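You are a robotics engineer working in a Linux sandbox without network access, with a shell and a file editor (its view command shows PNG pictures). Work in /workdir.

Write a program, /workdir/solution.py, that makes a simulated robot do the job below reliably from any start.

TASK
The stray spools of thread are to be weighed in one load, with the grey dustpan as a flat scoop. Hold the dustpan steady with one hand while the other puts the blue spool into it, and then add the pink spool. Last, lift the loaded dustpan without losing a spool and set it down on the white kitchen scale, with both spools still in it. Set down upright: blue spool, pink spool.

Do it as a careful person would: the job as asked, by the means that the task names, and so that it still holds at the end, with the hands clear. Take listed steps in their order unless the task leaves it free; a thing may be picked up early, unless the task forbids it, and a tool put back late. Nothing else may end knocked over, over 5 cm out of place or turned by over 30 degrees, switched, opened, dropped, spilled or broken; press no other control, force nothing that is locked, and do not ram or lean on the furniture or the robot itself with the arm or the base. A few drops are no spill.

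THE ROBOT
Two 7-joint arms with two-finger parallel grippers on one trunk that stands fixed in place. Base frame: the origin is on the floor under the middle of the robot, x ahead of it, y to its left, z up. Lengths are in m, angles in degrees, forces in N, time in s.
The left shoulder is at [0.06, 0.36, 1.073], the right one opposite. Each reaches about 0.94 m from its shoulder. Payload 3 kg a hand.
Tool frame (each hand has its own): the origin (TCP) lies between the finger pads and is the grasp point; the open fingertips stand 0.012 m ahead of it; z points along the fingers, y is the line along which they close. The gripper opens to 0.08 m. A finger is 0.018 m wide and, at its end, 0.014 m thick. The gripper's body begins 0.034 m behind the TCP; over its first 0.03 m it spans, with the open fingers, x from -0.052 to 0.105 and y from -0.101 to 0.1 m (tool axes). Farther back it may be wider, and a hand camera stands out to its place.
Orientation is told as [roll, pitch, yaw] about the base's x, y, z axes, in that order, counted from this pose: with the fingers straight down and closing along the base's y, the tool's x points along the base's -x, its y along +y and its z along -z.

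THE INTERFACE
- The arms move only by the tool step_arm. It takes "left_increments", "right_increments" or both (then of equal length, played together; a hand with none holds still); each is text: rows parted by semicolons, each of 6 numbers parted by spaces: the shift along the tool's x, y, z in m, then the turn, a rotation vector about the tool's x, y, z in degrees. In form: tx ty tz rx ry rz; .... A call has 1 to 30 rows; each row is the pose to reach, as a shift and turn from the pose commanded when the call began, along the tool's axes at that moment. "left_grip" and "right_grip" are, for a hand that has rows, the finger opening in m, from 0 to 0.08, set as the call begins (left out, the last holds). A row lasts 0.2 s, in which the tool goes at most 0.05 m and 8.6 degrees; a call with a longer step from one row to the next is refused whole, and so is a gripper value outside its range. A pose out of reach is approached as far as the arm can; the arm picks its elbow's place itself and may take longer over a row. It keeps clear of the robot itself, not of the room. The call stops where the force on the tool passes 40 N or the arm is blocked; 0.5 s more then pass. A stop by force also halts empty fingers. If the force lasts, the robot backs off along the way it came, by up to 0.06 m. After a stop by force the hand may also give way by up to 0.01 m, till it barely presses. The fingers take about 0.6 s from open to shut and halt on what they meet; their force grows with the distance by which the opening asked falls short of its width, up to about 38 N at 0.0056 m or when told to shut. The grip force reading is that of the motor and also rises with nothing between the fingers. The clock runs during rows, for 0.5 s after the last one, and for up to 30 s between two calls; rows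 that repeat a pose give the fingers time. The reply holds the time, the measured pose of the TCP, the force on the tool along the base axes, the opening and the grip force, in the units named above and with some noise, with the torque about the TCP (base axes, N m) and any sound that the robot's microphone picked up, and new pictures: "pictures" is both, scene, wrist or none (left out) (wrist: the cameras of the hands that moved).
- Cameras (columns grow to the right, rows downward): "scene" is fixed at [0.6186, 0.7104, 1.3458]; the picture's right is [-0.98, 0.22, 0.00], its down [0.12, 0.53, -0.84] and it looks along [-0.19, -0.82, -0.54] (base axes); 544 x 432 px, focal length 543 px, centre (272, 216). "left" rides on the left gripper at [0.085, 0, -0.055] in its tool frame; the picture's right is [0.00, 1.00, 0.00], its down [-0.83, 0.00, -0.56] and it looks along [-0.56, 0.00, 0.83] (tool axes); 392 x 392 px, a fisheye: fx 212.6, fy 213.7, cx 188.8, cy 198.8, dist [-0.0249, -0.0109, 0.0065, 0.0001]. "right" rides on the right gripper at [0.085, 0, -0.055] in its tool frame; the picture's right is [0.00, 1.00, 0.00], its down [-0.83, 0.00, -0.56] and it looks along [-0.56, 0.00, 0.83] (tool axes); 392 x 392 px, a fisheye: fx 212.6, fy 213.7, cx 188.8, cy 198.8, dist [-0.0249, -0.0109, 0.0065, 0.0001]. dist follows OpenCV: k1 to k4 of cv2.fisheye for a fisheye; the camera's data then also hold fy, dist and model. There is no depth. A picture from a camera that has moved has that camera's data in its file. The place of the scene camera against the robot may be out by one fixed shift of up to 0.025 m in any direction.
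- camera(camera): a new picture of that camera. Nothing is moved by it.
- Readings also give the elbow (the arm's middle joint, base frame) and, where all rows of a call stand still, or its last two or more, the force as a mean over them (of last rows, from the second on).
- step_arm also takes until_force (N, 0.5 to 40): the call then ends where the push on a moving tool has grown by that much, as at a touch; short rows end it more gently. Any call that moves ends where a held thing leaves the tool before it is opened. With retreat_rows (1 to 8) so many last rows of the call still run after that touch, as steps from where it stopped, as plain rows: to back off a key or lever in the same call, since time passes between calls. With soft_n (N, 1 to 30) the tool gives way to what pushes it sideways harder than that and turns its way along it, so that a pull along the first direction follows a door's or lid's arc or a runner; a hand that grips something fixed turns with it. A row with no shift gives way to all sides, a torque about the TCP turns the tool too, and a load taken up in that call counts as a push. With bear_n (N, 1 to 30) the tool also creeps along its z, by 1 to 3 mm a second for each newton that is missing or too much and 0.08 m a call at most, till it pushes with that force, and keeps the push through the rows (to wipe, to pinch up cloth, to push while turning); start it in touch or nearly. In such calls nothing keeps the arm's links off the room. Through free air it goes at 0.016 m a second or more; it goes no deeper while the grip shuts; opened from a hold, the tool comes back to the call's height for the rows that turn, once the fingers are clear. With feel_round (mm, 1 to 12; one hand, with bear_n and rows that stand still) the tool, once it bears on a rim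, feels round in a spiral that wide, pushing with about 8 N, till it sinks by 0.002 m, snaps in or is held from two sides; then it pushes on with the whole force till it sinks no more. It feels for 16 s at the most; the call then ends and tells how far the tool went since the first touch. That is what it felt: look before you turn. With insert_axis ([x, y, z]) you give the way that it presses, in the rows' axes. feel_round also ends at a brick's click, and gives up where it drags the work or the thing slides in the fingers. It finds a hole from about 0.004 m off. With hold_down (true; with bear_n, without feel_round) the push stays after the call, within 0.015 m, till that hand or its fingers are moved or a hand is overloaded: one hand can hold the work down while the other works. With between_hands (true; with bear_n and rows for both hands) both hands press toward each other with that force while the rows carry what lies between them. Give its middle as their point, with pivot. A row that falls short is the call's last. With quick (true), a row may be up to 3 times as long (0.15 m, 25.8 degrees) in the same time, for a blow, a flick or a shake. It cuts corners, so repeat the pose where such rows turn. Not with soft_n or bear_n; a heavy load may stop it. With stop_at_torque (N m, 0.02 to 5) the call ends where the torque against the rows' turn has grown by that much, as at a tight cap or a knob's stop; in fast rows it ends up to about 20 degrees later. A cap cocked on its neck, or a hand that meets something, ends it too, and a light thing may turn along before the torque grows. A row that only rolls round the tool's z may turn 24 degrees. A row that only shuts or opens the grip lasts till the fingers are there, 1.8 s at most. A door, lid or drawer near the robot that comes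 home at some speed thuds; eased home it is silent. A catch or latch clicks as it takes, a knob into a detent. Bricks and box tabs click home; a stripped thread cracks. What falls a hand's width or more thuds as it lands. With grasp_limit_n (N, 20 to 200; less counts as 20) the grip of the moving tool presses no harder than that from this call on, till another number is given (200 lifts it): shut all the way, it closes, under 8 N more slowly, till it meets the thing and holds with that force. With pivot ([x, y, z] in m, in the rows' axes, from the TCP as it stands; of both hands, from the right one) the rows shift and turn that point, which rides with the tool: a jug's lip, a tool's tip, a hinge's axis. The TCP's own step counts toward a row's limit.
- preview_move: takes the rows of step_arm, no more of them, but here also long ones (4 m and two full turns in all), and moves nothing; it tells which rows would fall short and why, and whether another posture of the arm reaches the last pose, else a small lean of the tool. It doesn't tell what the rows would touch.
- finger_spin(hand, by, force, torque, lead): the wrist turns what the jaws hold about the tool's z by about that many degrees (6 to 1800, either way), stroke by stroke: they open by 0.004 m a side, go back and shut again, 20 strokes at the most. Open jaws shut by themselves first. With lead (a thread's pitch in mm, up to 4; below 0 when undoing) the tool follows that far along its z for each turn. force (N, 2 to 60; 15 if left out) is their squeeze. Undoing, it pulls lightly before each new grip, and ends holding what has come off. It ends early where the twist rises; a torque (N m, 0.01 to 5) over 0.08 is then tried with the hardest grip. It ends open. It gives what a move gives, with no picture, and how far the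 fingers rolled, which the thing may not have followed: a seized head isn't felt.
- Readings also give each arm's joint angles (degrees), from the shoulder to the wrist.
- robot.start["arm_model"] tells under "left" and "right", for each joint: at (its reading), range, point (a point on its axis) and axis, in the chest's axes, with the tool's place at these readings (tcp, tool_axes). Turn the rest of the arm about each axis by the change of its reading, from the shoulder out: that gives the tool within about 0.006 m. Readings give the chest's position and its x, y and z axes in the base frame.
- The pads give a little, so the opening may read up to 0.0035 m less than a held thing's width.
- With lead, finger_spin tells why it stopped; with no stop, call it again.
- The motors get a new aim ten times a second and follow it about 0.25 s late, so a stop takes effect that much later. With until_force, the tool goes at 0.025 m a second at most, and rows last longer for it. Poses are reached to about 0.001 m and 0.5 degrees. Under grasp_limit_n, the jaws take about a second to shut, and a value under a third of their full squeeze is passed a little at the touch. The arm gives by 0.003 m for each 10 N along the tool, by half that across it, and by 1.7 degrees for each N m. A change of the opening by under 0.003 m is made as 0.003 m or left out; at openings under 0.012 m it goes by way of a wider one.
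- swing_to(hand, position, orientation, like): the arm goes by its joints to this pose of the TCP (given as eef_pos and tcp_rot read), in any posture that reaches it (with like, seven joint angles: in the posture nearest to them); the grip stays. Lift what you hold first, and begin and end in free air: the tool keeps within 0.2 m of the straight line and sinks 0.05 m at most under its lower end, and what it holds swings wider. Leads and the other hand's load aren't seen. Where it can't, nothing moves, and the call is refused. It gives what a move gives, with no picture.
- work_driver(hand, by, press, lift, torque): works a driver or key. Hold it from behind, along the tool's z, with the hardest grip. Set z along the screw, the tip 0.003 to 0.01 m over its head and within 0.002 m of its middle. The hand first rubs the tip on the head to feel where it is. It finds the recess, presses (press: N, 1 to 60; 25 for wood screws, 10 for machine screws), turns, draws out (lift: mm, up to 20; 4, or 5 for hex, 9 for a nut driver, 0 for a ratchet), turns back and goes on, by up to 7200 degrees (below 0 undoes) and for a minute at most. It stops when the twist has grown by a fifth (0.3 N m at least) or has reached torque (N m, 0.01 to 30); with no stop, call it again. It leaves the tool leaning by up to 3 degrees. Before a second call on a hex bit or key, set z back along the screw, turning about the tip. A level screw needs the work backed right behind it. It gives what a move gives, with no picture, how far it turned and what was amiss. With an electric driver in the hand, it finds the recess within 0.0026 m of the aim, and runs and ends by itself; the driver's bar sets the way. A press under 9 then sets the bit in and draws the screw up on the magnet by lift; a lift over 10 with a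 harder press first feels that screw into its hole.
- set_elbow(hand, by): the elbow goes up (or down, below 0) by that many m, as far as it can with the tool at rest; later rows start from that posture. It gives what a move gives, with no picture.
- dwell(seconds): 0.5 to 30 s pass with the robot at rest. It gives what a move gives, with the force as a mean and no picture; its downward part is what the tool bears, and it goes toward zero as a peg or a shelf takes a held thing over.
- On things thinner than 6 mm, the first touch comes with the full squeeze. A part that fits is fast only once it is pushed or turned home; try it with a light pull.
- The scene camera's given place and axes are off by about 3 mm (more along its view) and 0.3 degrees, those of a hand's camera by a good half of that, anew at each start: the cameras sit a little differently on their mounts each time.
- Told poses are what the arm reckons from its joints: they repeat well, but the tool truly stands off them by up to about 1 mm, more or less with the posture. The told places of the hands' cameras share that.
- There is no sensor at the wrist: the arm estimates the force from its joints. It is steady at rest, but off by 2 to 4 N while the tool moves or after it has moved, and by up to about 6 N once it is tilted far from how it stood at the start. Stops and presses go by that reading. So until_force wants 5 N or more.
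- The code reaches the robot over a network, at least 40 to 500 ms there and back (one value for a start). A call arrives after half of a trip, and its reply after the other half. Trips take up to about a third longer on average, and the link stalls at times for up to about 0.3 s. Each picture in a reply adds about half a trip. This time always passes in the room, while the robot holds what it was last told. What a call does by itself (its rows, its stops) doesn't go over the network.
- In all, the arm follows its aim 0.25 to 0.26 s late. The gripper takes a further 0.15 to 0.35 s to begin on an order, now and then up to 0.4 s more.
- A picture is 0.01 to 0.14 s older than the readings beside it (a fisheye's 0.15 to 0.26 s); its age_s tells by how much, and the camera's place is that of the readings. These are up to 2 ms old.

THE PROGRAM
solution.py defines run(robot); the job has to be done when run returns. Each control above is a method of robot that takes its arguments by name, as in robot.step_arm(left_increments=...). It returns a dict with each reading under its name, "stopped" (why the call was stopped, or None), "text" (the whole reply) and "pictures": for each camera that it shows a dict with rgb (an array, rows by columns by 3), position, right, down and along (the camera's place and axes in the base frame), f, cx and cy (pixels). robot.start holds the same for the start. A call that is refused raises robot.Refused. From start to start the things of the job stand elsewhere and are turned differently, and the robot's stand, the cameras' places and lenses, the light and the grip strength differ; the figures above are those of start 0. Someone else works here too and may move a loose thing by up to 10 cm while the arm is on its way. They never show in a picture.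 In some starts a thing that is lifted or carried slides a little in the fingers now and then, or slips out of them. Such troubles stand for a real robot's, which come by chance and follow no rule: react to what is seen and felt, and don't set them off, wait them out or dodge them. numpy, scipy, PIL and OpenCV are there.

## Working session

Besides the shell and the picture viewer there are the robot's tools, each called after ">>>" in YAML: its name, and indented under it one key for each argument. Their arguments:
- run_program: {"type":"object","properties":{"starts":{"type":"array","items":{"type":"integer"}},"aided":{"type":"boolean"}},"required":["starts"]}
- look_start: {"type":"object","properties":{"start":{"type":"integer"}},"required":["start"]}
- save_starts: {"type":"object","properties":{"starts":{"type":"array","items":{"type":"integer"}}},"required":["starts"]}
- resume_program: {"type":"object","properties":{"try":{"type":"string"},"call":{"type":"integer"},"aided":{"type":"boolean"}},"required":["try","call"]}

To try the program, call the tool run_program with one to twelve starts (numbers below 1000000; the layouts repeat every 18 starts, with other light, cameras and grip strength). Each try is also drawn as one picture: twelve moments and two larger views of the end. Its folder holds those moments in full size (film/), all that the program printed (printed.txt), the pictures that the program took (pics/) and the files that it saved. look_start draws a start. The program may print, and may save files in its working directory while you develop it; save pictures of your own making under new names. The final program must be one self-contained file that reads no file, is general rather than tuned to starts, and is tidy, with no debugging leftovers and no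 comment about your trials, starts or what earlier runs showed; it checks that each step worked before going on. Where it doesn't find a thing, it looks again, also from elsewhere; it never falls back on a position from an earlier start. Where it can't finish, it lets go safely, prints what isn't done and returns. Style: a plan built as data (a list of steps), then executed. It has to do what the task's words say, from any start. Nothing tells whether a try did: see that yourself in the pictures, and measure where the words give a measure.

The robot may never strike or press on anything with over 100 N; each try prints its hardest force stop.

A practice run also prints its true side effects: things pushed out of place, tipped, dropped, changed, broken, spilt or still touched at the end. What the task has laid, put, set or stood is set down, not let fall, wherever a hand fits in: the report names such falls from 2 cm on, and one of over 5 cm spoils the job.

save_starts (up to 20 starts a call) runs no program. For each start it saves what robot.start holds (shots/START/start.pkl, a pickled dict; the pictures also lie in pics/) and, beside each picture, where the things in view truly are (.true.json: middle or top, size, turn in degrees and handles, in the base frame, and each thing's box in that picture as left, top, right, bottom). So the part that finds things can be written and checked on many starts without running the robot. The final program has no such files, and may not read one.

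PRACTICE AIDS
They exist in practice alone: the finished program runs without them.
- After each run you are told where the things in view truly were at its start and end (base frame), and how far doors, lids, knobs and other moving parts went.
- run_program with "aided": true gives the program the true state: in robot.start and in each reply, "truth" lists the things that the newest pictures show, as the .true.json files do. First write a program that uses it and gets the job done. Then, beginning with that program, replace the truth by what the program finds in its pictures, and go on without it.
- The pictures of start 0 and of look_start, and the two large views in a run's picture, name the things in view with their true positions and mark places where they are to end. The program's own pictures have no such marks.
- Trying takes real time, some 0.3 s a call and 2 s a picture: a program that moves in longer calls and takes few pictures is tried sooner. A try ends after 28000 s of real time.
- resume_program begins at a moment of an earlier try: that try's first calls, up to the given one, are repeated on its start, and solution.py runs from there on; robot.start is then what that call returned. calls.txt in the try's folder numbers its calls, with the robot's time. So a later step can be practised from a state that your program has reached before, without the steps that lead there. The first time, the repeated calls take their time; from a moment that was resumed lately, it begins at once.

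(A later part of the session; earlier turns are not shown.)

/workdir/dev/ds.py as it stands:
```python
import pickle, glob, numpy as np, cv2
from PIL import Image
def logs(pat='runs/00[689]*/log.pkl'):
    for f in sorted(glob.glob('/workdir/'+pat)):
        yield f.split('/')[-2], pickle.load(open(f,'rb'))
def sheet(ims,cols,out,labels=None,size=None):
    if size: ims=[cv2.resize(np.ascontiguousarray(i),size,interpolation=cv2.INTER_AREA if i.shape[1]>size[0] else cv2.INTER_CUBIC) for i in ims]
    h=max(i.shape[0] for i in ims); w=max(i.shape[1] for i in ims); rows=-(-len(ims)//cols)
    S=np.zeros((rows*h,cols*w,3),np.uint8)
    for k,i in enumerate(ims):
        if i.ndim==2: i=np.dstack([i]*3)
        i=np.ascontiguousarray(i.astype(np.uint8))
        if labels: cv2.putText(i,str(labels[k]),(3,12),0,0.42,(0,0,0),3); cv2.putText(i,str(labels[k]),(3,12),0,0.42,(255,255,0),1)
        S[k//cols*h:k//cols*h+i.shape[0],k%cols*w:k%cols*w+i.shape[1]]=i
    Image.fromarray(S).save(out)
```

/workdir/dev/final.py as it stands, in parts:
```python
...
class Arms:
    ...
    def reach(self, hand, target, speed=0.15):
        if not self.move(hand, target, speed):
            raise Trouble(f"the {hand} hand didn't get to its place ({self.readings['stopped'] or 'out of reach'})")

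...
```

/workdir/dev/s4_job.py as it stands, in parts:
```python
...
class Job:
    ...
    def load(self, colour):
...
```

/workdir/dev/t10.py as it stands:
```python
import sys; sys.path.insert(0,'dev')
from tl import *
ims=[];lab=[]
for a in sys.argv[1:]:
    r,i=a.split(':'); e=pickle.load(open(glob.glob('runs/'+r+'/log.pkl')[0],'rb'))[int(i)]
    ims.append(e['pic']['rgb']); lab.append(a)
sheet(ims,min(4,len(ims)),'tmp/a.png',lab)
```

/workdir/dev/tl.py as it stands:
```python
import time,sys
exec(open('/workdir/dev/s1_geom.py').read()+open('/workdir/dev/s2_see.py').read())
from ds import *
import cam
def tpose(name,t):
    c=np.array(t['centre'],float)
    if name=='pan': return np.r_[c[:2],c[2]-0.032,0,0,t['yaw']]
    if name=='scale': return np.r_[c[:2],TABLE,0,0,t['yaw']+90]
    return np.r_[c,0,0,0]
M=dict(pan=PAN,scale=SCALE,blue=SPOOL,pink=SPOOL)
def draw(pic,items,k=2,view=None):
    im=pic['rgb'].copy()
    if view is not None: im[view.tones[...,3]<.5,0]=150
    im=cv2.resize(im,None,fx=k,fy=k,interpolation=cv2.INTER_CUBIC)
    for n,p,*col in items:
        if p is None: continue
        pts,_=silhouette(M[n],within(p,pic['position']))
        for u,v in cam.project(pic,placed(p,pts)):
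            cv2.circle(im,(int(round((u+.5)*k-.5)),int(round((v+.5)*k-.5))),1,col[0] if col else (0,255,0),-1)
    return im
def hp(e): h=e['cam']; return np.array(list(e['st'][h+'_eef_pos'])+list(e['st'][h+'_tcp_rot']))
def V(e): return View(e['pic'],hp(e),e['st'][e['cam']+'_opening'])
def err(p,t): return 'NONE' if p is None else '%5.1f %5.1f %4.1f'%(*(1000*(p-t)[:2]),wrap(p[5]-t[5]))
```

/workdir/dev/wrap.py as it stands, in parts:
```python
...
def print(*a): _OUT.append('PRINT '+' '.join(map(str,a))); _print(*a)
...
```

```bash
cd /workdir && f() { sed -E 's/ op / /; s/ F \[[^]]*\]//; s/(weigh|hold_pan)\///' ; }; grep -E "SAG|PRINT|move_pan/feel|GOAL|close_on|SPOOL_G|STOP" runs/017_start39/trace.txt | f | cut -c1-170 | head -70
```

```text
21 t=41.5 close_on/grip l [0.4639, 0.3131, 0.7903] [0.2, -14.9, -91.0] 0.0218 q [110, -38, -123, 149, -54, 21, -56]  
   SPOOL_GRIPS [[0.4691, -0.252, 0.764, 0.0, 0.0, 60.0], [0.5043, 0.1032, 0.7685, 0.0, 0.0, 89.0255]] 
   SPOOL_GRIPS [[0.4723, -0.2485, 0.764, 0.0, 0.0, 60.0], [0.5043, 0.1032, 0.7685, 0.0, 0.0, 89.0255]] 
32 t=57.7 load/close_on/grip r [0.4725, -0.2496, 0.7646] [0.3, -0.2, 60.1] 0.0168 q [13, 22, 2, 149, -1, 10, -44]  
   SPOOL_GRIPS [[0.3801, -0.0912, 0.764, 0.0, 0.0, 160.0], [0.4232, 0.103, 0.7685, 0.0, 0.0, 89.2233]] 
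   SPOOL_GRIPS [[0.3823, -0.0899, 0.764, 0.0, 0.0, 160.0], [0.4232, 0.103, 0.7685, 0.0, 0.0, 89.2233]] 
48 t=85.9 load/close_on/grip r [0.3829, -0.09, 0.7635] [-0.2, 0.3, 160.2] 0.0168 q [38, 21, 1, 150, -4, 8, -117]  
62 t=114.4 move_pan/grip_to_lift/close_on/grip l [0.464, 0.2187, 0.7728] [0.0, -3.0, -90.7] 0.0218 q [139, -34, -132, 144, -64, 24, -28]  
   SCALE_GOAL [0.7388, -0.1575, 0.758, 0.0, 0.0, -40.0] 
   SAG 0.0013 ([0.464, 0.163, 0.815], 0)
   SAG -0.0003 ([0.48, 0.145, 0.814], 0)
   SAG 0.001 ([0.495, 0.125, 0.815], 0)
   SAG 0.0168 ([0.513, 0.107, 0.804], 11)
72 t=126.6 move_pan/feel/move l [0.5052, 0.1617, 0.7735] [0.1, -2.9, -81.5] 0.0218 q [144, -43, -129, 133, -65, 33, -15]  
PRINT The dustpan slid in the fingers; gripping it anew.
76 t=133.0 move_pan/grip_to_lift/close_on/grip l [0.5057, 0.158, 0.7736] [0.2, -2.8, -81.7] 0.0218 q [145, -43, -129, 133, -65, 33, -15]  
   SCALE_GOAL [0.7388, -0.1575, 0.758, 0.0, 0.0, -40.0] 
   SAG 0.0029 ([0.513, 0.104, 0.815], 0)
   SAG 0.003 ([0.53, 0.085, 0.815], 0)
   SAG 0.0025 ([0.546, 0.067, 0.814], 0)
   SAG 0.0033 ([0.562, 0.048, 0.815], 0)
   SAG 0.0018 ([0.579, 0.029, 0.815], 0)
   SAG 0.0034 ([0.594, 0.011, 0.813], 0)
   SAG 0.0035 ([0.61, -0.008, 0.815], 0)
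   SAG 0.0034 ([0.626, -0.027, 0.815], 0)
   SAG 0.0032 ([0.642, -0.045, 0.815], 0)
   SAG 0.0042 ([0.659, -0.064, 0.815], 0)
   SAG 0.0032 ([0.674, -0.083, 0.814], 0)
101 t=158.8 move_pan/feel/move l [0.6445, -0.041, 0.7816] [-4.3, -8.7, -50.9] 0.0218 q [160, -92, -101, 87, -90, 69, 16]  
PRINT The dustpan slid in the fingers; gripping it anew.
105 t=165.0 move_pan/grip_to_lift/close_on/grip l [0.6466, -0.0449, 0.7813] [-4.3, -8.6, -51.3] 0.0218 q [163, -86, -106, 86, -83, 64, 15]  
   SCALE_GOAL [0.7388, -0.1575, 0.758, 0.0, 0.0, -40.0] 
   SAG 0.0135 ([0.681, -0.091, 0.815], 5)
110 t=171.4 move_pan/feel/move l [0.6463, -0.0442, 0.7816] [-4.1, -9.3, -51.0] 0.0218 q [161, -92, -101, 87, -90, 69, 16]  
PRINT The dustpan slid in the fingers; gripping it anew.
114 t=177.4 move_pan/grip_to_lift/close_on/grip l [0.6489, -0.0469, 0.7812] [-4.4, -8.1, -51.0] 0.0137 q [163, -89, -104, 85, -85, 67, 15]  
   SCALE_GOAL [0.7388, -0.1575, 0.758, 0.0, 0.0, -40.0] 
117 t=182.2 move_pan/feel/move l [0.649, -0.0451, 0.781] [-4.5, -9.0, -50.8] 0.0137 q [161, -91, -102, 86, -88, 68, 16]  
PRINT The dustpan slid in the fingers; gripping it anew.
121 t=187.8 move_pan/grip_to_lift/close_on/grip l [0.6509, -0.0485, 0.7813] [-4.5, -8.8, -50.6] 0.0218 q [163, -89, -104, 84, -85, 66, 15]  
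   SCALE_GOAL [0.7388, -0.1575, 0.758, 0.0, 0.0, -40.0] 
124 t=192.2 move_pan/feel/move l [0.6504, -0.0472, 0.7827] [-4.5, -9.7, -50.4] 0.0218 q [161, -94, -100, 86, -91, 70, 16]  
PRINT The dustpan slid in the fingers; gripping it anew.
128 t=198.0 move_pan/grip_to_lift/close_on/grip l [0.6522, -0.0499, 0.7814] [-4.9, -8.3, -50.3] 0.0140 q [164, -88, -105, 84, -84, 66, 15]  
   SCALE_GOAL [0.7388, -0.1575, 0.758, 0.0, 0.0, -40.0] 
131 t=202.1 move_pan/feel/move l [0.6522, -0.0486, 0.7815] [-4.6, -9.2, -50.4] 0.0137 q [162, -93, -100, 84, -90, 70, 15]  
PRINT The dustpan slid in the fingers; gripping it anew.
PRINT Trouble: the dustpan keeps sliding.
134 t=205.3 let_go/feel/move l [0.6514, -0.0492, 0.7655] [-4.6, -8.9, -50.5] 0.0000 q [164, -89, -106, 83, -85, 64, 15] STOP stopped in row 5 (left hand): the held thing 
PRINT Trouble: not found: pink spool.
PRINT Trouble: not found: pink spool.
215 t=409.4 move_pan/grip_to_lift/close_on/grip l [0.6554, -0.0497, 0.7811] [-4.7, -9.1, -50.5] 0.0218 q [29, 50, 5, 89, 6, 34, -24]  
   SCALE_GOAL [0.7341, -0.1595, 0.758, 0.0, 0.0, -40.0] 
   SAG 0.0001 ([0.689, -0.097, 0.816], 0)
   SAG 0.0011 ([0.705, -0.118, 0.815], 1)
   SAG -0.0002 ([0.72, -0.139, 0.816], 0)
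   SAG 0.0001 ([0.734, -0.16, 0.815], 1)
225 t=420.9 move_pan/feel/move l [0.6922, -0.1249, 0.7911] [0.1, -3.1, -39.8] 0.0218 q [38, 68, -2, 52, 2, 57, -3]  
PRINT Trouble: the dustpan or a spool isn't seen on the scale.
PRINT Trouble: not found: blue spool, pink spool.
PRINT Trouble: not found: blue spool, pink spool.
PRINT Trouble: not found: blue spool, pink spool.
PRINT Trouble: not found: blue spool, pink spool.
PRINT Not done: set the loaded dustpan on the scale.
```

```bash
cd /workdir && f() { sed -E 's/ op / /; s/ F \[[^]]*\]//; s/(weigh|hold_pan)\///; s/straddle_handle\///' ; }; sed -n 9,32p runs/017_start39/trace.txt | f | cut -c1-200; echo; grep -E "^(99|100|10[6-9]|11[0-5]) " runs/017_start39/trace.txt | f | cut -c1-330; grep -n "LOOK#" runs/017_start39/trace.txt | sed -n '33,38p;58,66p' | cut -c1-80; grep -A3 -m1 "PRINT Trouble" runs/017_start46/trace.txt >/dev/null; grep -E "LYING" runs/017_start46/trace.txt | head -5; python dev/t10.py 017_start45:8 017_start46:42 017_start46:46 017_start46:47 017_start39:35 017_start39:39 017_start39:40 017_start39:66
```

```text
5 t=6.5 grip l [0.4201, 0.2502, 1.0799] [0.1, 0.0, 0.1] 0.0499 q [16, -31, 1, 148, 0, 63, 17]  
6 t=9.6 approach/travel l [0.4766, 0.3096, 0.9698] [-0.2, -0.1, -90.0] 0.0499 q [8, -13, -1, 150, 0, 44, -83]  
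7 LOOK#2 left approach/look
   SEE pan [0.48, 0.261, 0.74, 0.0, 0.0, -89.965] q [0.78 0.95] err -0.5 3.4 yaw 0.0 tilt 0
8 t=12.8 approach/reach/move l [0.4795, 0.4018, 0.8607] [0.2, -14.6, -90.3] 0.0499 q [5, 4, -13, 150, 31, 32, -125]  
9 LOOK#3 left approach/look
   SEE pan [0.474, 0.234, 0.74, 0.0, 0.0, -90.96] q [0.71 0.69] err 3.9 31.5 yaw 0.0 tilt 0
10 t=14.6 approach/wait r [0.4202, -0.1803, 1.0796] [0.0, 0.0, 0.0] 0.0800 q [25, -26, 1, 144, 0, 62, 26]  
11 LOOK#4 left approach/look
   SEE pan [0.471, 0.04, 0.74, 0.0, 0.0, 89.901] q [0.71 0.66] err 8.4 -130.4 yaw -179.1 tilt 0
12 t=17.0 approach/travel/rise/move l [0.4796, 0.4018, 0.8999] [0.2, -14.6, -90.3] 0.0499 q [5, -2, -14, 150, 24, 37, -119]  
13 t=23.3 approach/travel l [0.4709, -0.0102, 0.97] [0.2, -0.1, 89.8] 0.0499 q [101, 16, -60, 124, 18, 50, 119]  
14 LOOK#5 left approach/look
   SEE pan [0.463, 0.169, 0.74, 0.0, 0.0, -90.51] q [0.85 0.89] err 0.2 -0.9 yaw 0.5 tilt 0
15 t=28.7 approach/reach/move l [0.4679, 0.1491, 0.9145] [0.1, -7.6, -0.1] 0.0499 q [94, -4, -68, 149, -16, 26, 40]  
16 t=33.3 approach/reach/move l [0.465, 0.3088, 0.8599] [0.1, -15.3, -90.6] 0.0499 q [92, -36, -100, 153, -43, 30, -61]  
17 LOOK#6 left approach/look
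   SEE pan [0.462, 0.172, 0.74, 0.0, 0.0, -90.664] q [0.75 0.74] err -0.9 2.2 yaw 0.3 tilt 0
18 t=35.1 approach/wait r [0.4202, -0.1802, 1.0796] [0.0, 0.0, 0.0] 0.0800 q [25, -26, 1, 144, 1, 62, 26]  
19 LOOK#7 left approach/look
   SEE pan [0.462, 0.173, 0.74, 0.0, 0.0, -90.897] q [0.73 0.74] err -1.3 2.6 yaw 0.1 tilt 0
20 t=39.8 feel/move l [0.4638, 0.3131, 0.7903] [0.3, -14.9, -91.2] 0.0499 q [110, -38, -123, 149, -54, 21, -56]  
21 t=41.5 close_on/grip l [0.4639, 0.3131, 0.7903] [0.2, -14.9, -91.0] 0.0218 q [110, -38, -123, 149, -54, 21, -56]  
22 t=43.9 look_into_pan/travel r [0.4596, 0.0376, 0.9197] [-0.1, 0.0, 89.4] 0.0800 q [44, 14, 1, 124, -1, 42, -44]  

99 LOOK#34 left move_pan/fly_pan/sag/look
100 t=156.4 move_pan/fly_pan/move l [0.6443, -0.0459, 0.8161] [0.0, -2.9, -51.3] 0.0218 q [164, -98, -89, 84, -100, 88, 16]  
106 LOOK#35 left move_pan/grip_to_lift/look
107 t=168.0 move_pan/fly_pan/move l [0.6461, -0.0476, 0.8137] [-0.5, -3.7, -51.6] 0.0218 q [164, -98, -89, 84, -99, 86, 16]  
108 LOOK#36 left move_pan/fly_pan/sag/look
109 t=169.0 move_pan/fly_pan/move l [0.6462, -0.0474, 0.8146] [-0.3, -3.7, -51.1] 0.0218 q [164, -98, -89, 84, -99, 86, 16]  
110 t=171.4 move_pan/feel/move l [0.6463, -0.0442, 0.7816] [-4.1, -9.3, -51.0] 0.0218 q [161, -92, -101, 87, -90, 69, 16]  
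111 t=172.6 move_pan/grip_to_lift/release/grip l [0.6465, -0.0444, 0.7808] [-4.7, -8.8, -50.9] 0.0499 q [161, -92, -101, 86, -89, 69, 16]  
112 t=174.2 move_pan/grip_to_lift/feel/move l [0.6379, -0.0338, 0.7803] [-4.6, -8.8, -50.9] 0.0499 q [159, -88, -104, 90, -86, 66, 16]  
113 t=176.0 move_pan/grip_to_lift/feel/move l [0.6489, -0.047, 0.7812] [-4.4, -8.1, -51.0] 0.0499 q [163, -89, -104, 85, -85, 67, 15]  
114 t=177.4 move_pan/grip_to_lift/close_on/grip l [0.6489, -0.0469, 0.7812] [-4.4, -8.1, -51.0] 0.0137 q [163, -89, -104, 85, -85, 67, 15]  
115 LOOK#37 left move_pan/grip_to_lift/look
137:95 LOOK#32 left weigh/move_pan/fly_pan/sag/look
140:97 LOOK#33 left weigh/move_pan/fly_pan/sag/look
143:99 LOOK#34 left weigh/move_pan/fly_pan/sag/look
152:106 LOOK#35 left weigh/move_pan/grip_to_lift/look
155:108 LOOK#36 left weigh/move_pan/fly_pan/sag/look
164:115 LOOK#37 left weigh/move_pan/grip_to_lift/look
295:178 LOOK#57 left survey/look
301:180 LOOK#58 left survey/look
307:182 LOOK#59 right survey/look
318:188 LOOK#60 left survey/look
320:190 LOOK#61 right survey/look
326:192 LOOK#62 right survey/look
332:194 LOOK#63 right survey/look
338:196 LOOK#64 left survey/look
344:198 LOOK#65 right survey/look
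   SEE pink [0.507, 0.021, 0.759, -3.534, -89.9, 135.0] q 0.57 LYING err -1.4 -4.4 tilt 90
   SEE pink [0.513, 0.021, 0.759, -5.585, -89.9, 135.0] q 0.45 LYING err 3.8 -2.8 tilt 91
   SEE pink [0.511, 0.024, 0.758, -5.411, -89.9, 135.0] q 0.65 LYING err 2.2 -0.0 tilt 91
   SEE pink [0.511, 0.024, 0.758, -5.178, -89.9, 135.0] q 0.64 LYING err 2.2 -0.1 tilt 91
   SEE pink [0.507, 0.02, 0.759, -3.483, -89.9, 135.0] q 0.56 LYING err -1.5 -3.5 tilt 91
```

View /workdir/tmp/a.png

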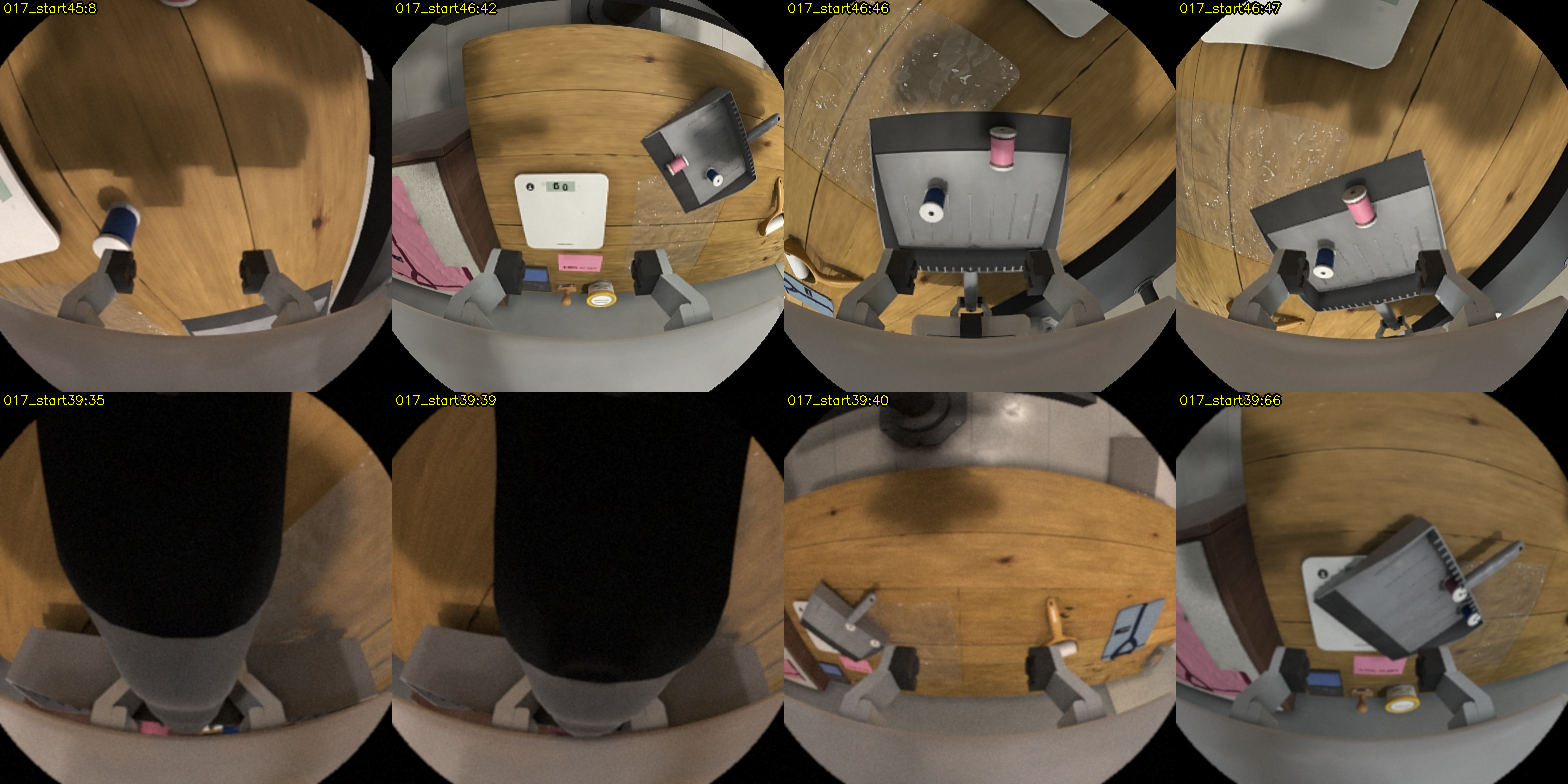

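```bash
cd /workdir
cat > dev/t11.py <<'EOF'
import sys; sys.path.insert(0,'dev')
from tl import *
L=pickle.load(open('runs/017_start39/log.pkl','rb'))
for i in [17,18,21,22,23,33,34,35,36,37,38,39,40,66,67,68,69,70,71,72,73,74]:
    e=L[i]; k=e['known']; print(i,e['tag'][-22:],hp(e).round(3).tolist(),k['pan']['centre'],k['pan']['yaw'],k['pan']['tilt'],[ (k[c]['centre'],k[c]['tilt']) for c in('blue','pink')] if i in (17,23,35,36,40,66) else '')
print(L[35]['known']['pan'])
EOF
python dev/t11.py; grep -A2 "LOOK#6[6-9]" runs/017_start39/trace.txt | grep "SEE pan"; python dev/t10.py 017_start39:4 017_start39:22 017_start39:34 017_start39:36 017_start39:70 017_start39:71 017_start39:75 017_start39:76
```

```text
17 igh/look_at_scale/look [0.67, -0.22, 1.0, 0.2, 0.1, 0.1] [0.461, 0.17, 0.772] -91.0 0 [([0.505, 0.102, 0.765], 0), ([0.423, 0.102, 0.765], 0)]
18 _pan/grip_to_lift/look [0.464, 0.219, 0.773, 0.0, -3.0, -90.7] [0.464, 0.163, 0.772] -91.0 0 
21 e_pan/fly_pan/sag/look [0.49, 0.18, 0.816, -0.1, -3.1, -84.9] [0.495, 0.125, 0.815] -85.0 0 
22 e_pan/fly_pan/sag/look [0.505, 0.162, 0.815, -0.3, -3.1, -81.4] [0.513, 0.107, 0.804] -82.0 11 
23 _pan/grip_to_lift/look [0.506, 0.158, 0.774, 0.2, -2.8, -81.7] [0.514, 0.104, 0.772] -82.0 0 [([0.567, 0.045, 0.766], 1), ([0.488, 0.031, 0.766], 1)]
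33 e_pan/fly_pan/sag/look [0.628, -0.019, 0.816, 0.2, -3.1, -54.9] [0.659, -0.064, 0.815] -55.0 0 
34 e_pan/fly_pan/sag/look [0.64, -0.04, 0.815, -0.1, -2.9, -51.8] [0.674, -0.083, 0.814] -52.0 0 
35 _pan/grip_to_lift/look [0.647, -0.045, 0.781, -4.3, -8.6, -51.3] [0.682, -0.088, 0.789] -51.0 2 [([0.757, -0.112, 0.783], 3), ([0.696, -0.159, 0.785], 3)]
36 e_pan/fly_pan/sag/look [0.646, -0.048, 0.814, -0.5, -3.7, -51.6] [0.681, -0.091, 0.815] -51.0 5 [([0.756, -0.114, 0.806], 4), ([0.696, -0.161, 0.803], 4)]
37 _pan/grip_to_lift/look [0.649, -0.047, 0.781, -4.4, -8.1, -51.0] [0.687, -0.088, 0.789] -52.0 1 
38 _pan/grip_to_lift/look [0.651, -0.048, 0.781, -4.5, -8.8, -50.6] [0.687, -0.092, 0.787] -51.0 7 
39 _pan/grip_to_lift/look [0.652, -0.05, 0.781, -4.9, -8.3, -50.3] [0.691, -0.091, 0.79] -52.0 1 
40 survey/look [0.42, 0.25, 1.08, 0.1, -0.2, 0.1] [0.689, -0.092, 0.786] -51.0 7 [([0.743, -0.013, 0.769], 8), ([0.679, -0.066, 0.776], 8)]
66 survey/look [0.58, -0.22, 1.0, 0.1, -0.2, 0.2] [0.689, -0.092, 0.786] -51.0 7 [([0.743, -0.013, 0.769], 8), ([0.679, -0.066, 0.776], 8)]
67 igh/look_at_scale/look [0.676, -0.222, 1.0, 0.0, 0.2, -0.2] [0.689, -0.092, 0.786] -51.0 7 
68 e_handle/approach/look [0.658, -0.058, 0.969, 0.2, 0.3, -51.2] [0.689, -0.092, 0.786] -51.0 7 
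69 e_handle/approach/look [0.644, -0.039, 0.851, -4.8, -8.7, -50.5] [0.689, -0.092, 0.786] -51.0 7 
70 e_handle/approach/look [0.644, -0.039, 0.851, -4.8, -8.7, -50.5] [0.689, -0.092, 0.786] -51.0 7 
71 _pan/grip_to_lift/look [0.655, -0.05, 0.781, -4.7, -9.1, -50.5] [0.69, -0.092, 0.786] -51.0 7 
72 e_pan/fly_pan/sag/look [0.654, -0.054, 0.816, -0.1, -3.0, -50.8] [0.689, -0.097, 0.816] -51.0 0 
73 e_pan/fly_pan/sag/look [0.668, -0.077, 0.815, 0.3, -2.9, -47.4] [0.705, -0.118, 0.815] -47.0 1 
74 e_pan/fly_pan/sag/look [0.68, -0.101, 0.816, -0.3, -3.0, -43.6] [0.72, -0.139, 0.816] -44.0 0 
{'name': 'dustpan', 'centre': [0.682, -0.088, 0.789], 'size': [0.343, 0.245, 0.064], 'yaw': -51.0, 'tilt': 2, 'foot_top_z': [0.748, 0.829], 'handles': [[0.608, 0.005, 0.802]]}
   SEE pan [0.689, -0.097, 0.755, -4.804, -6.001, -51.048] q [0.76 4.62] err -0.2 -5.1 yaw -0.0 tilt 7
   SEE pan [0.687, -0.094, 0.754, -4.621, -5.58, -50.88] q [0.8  0.91] err -1.7 -2.0 yaw 0.1 tilt 7
   SEE pan [0.687, -0.094, 0.754, -4.597, -5.655, -50.995] q [0.88 0.79] err -2.3 -1.9 yaw 0.0 tilt 7
```

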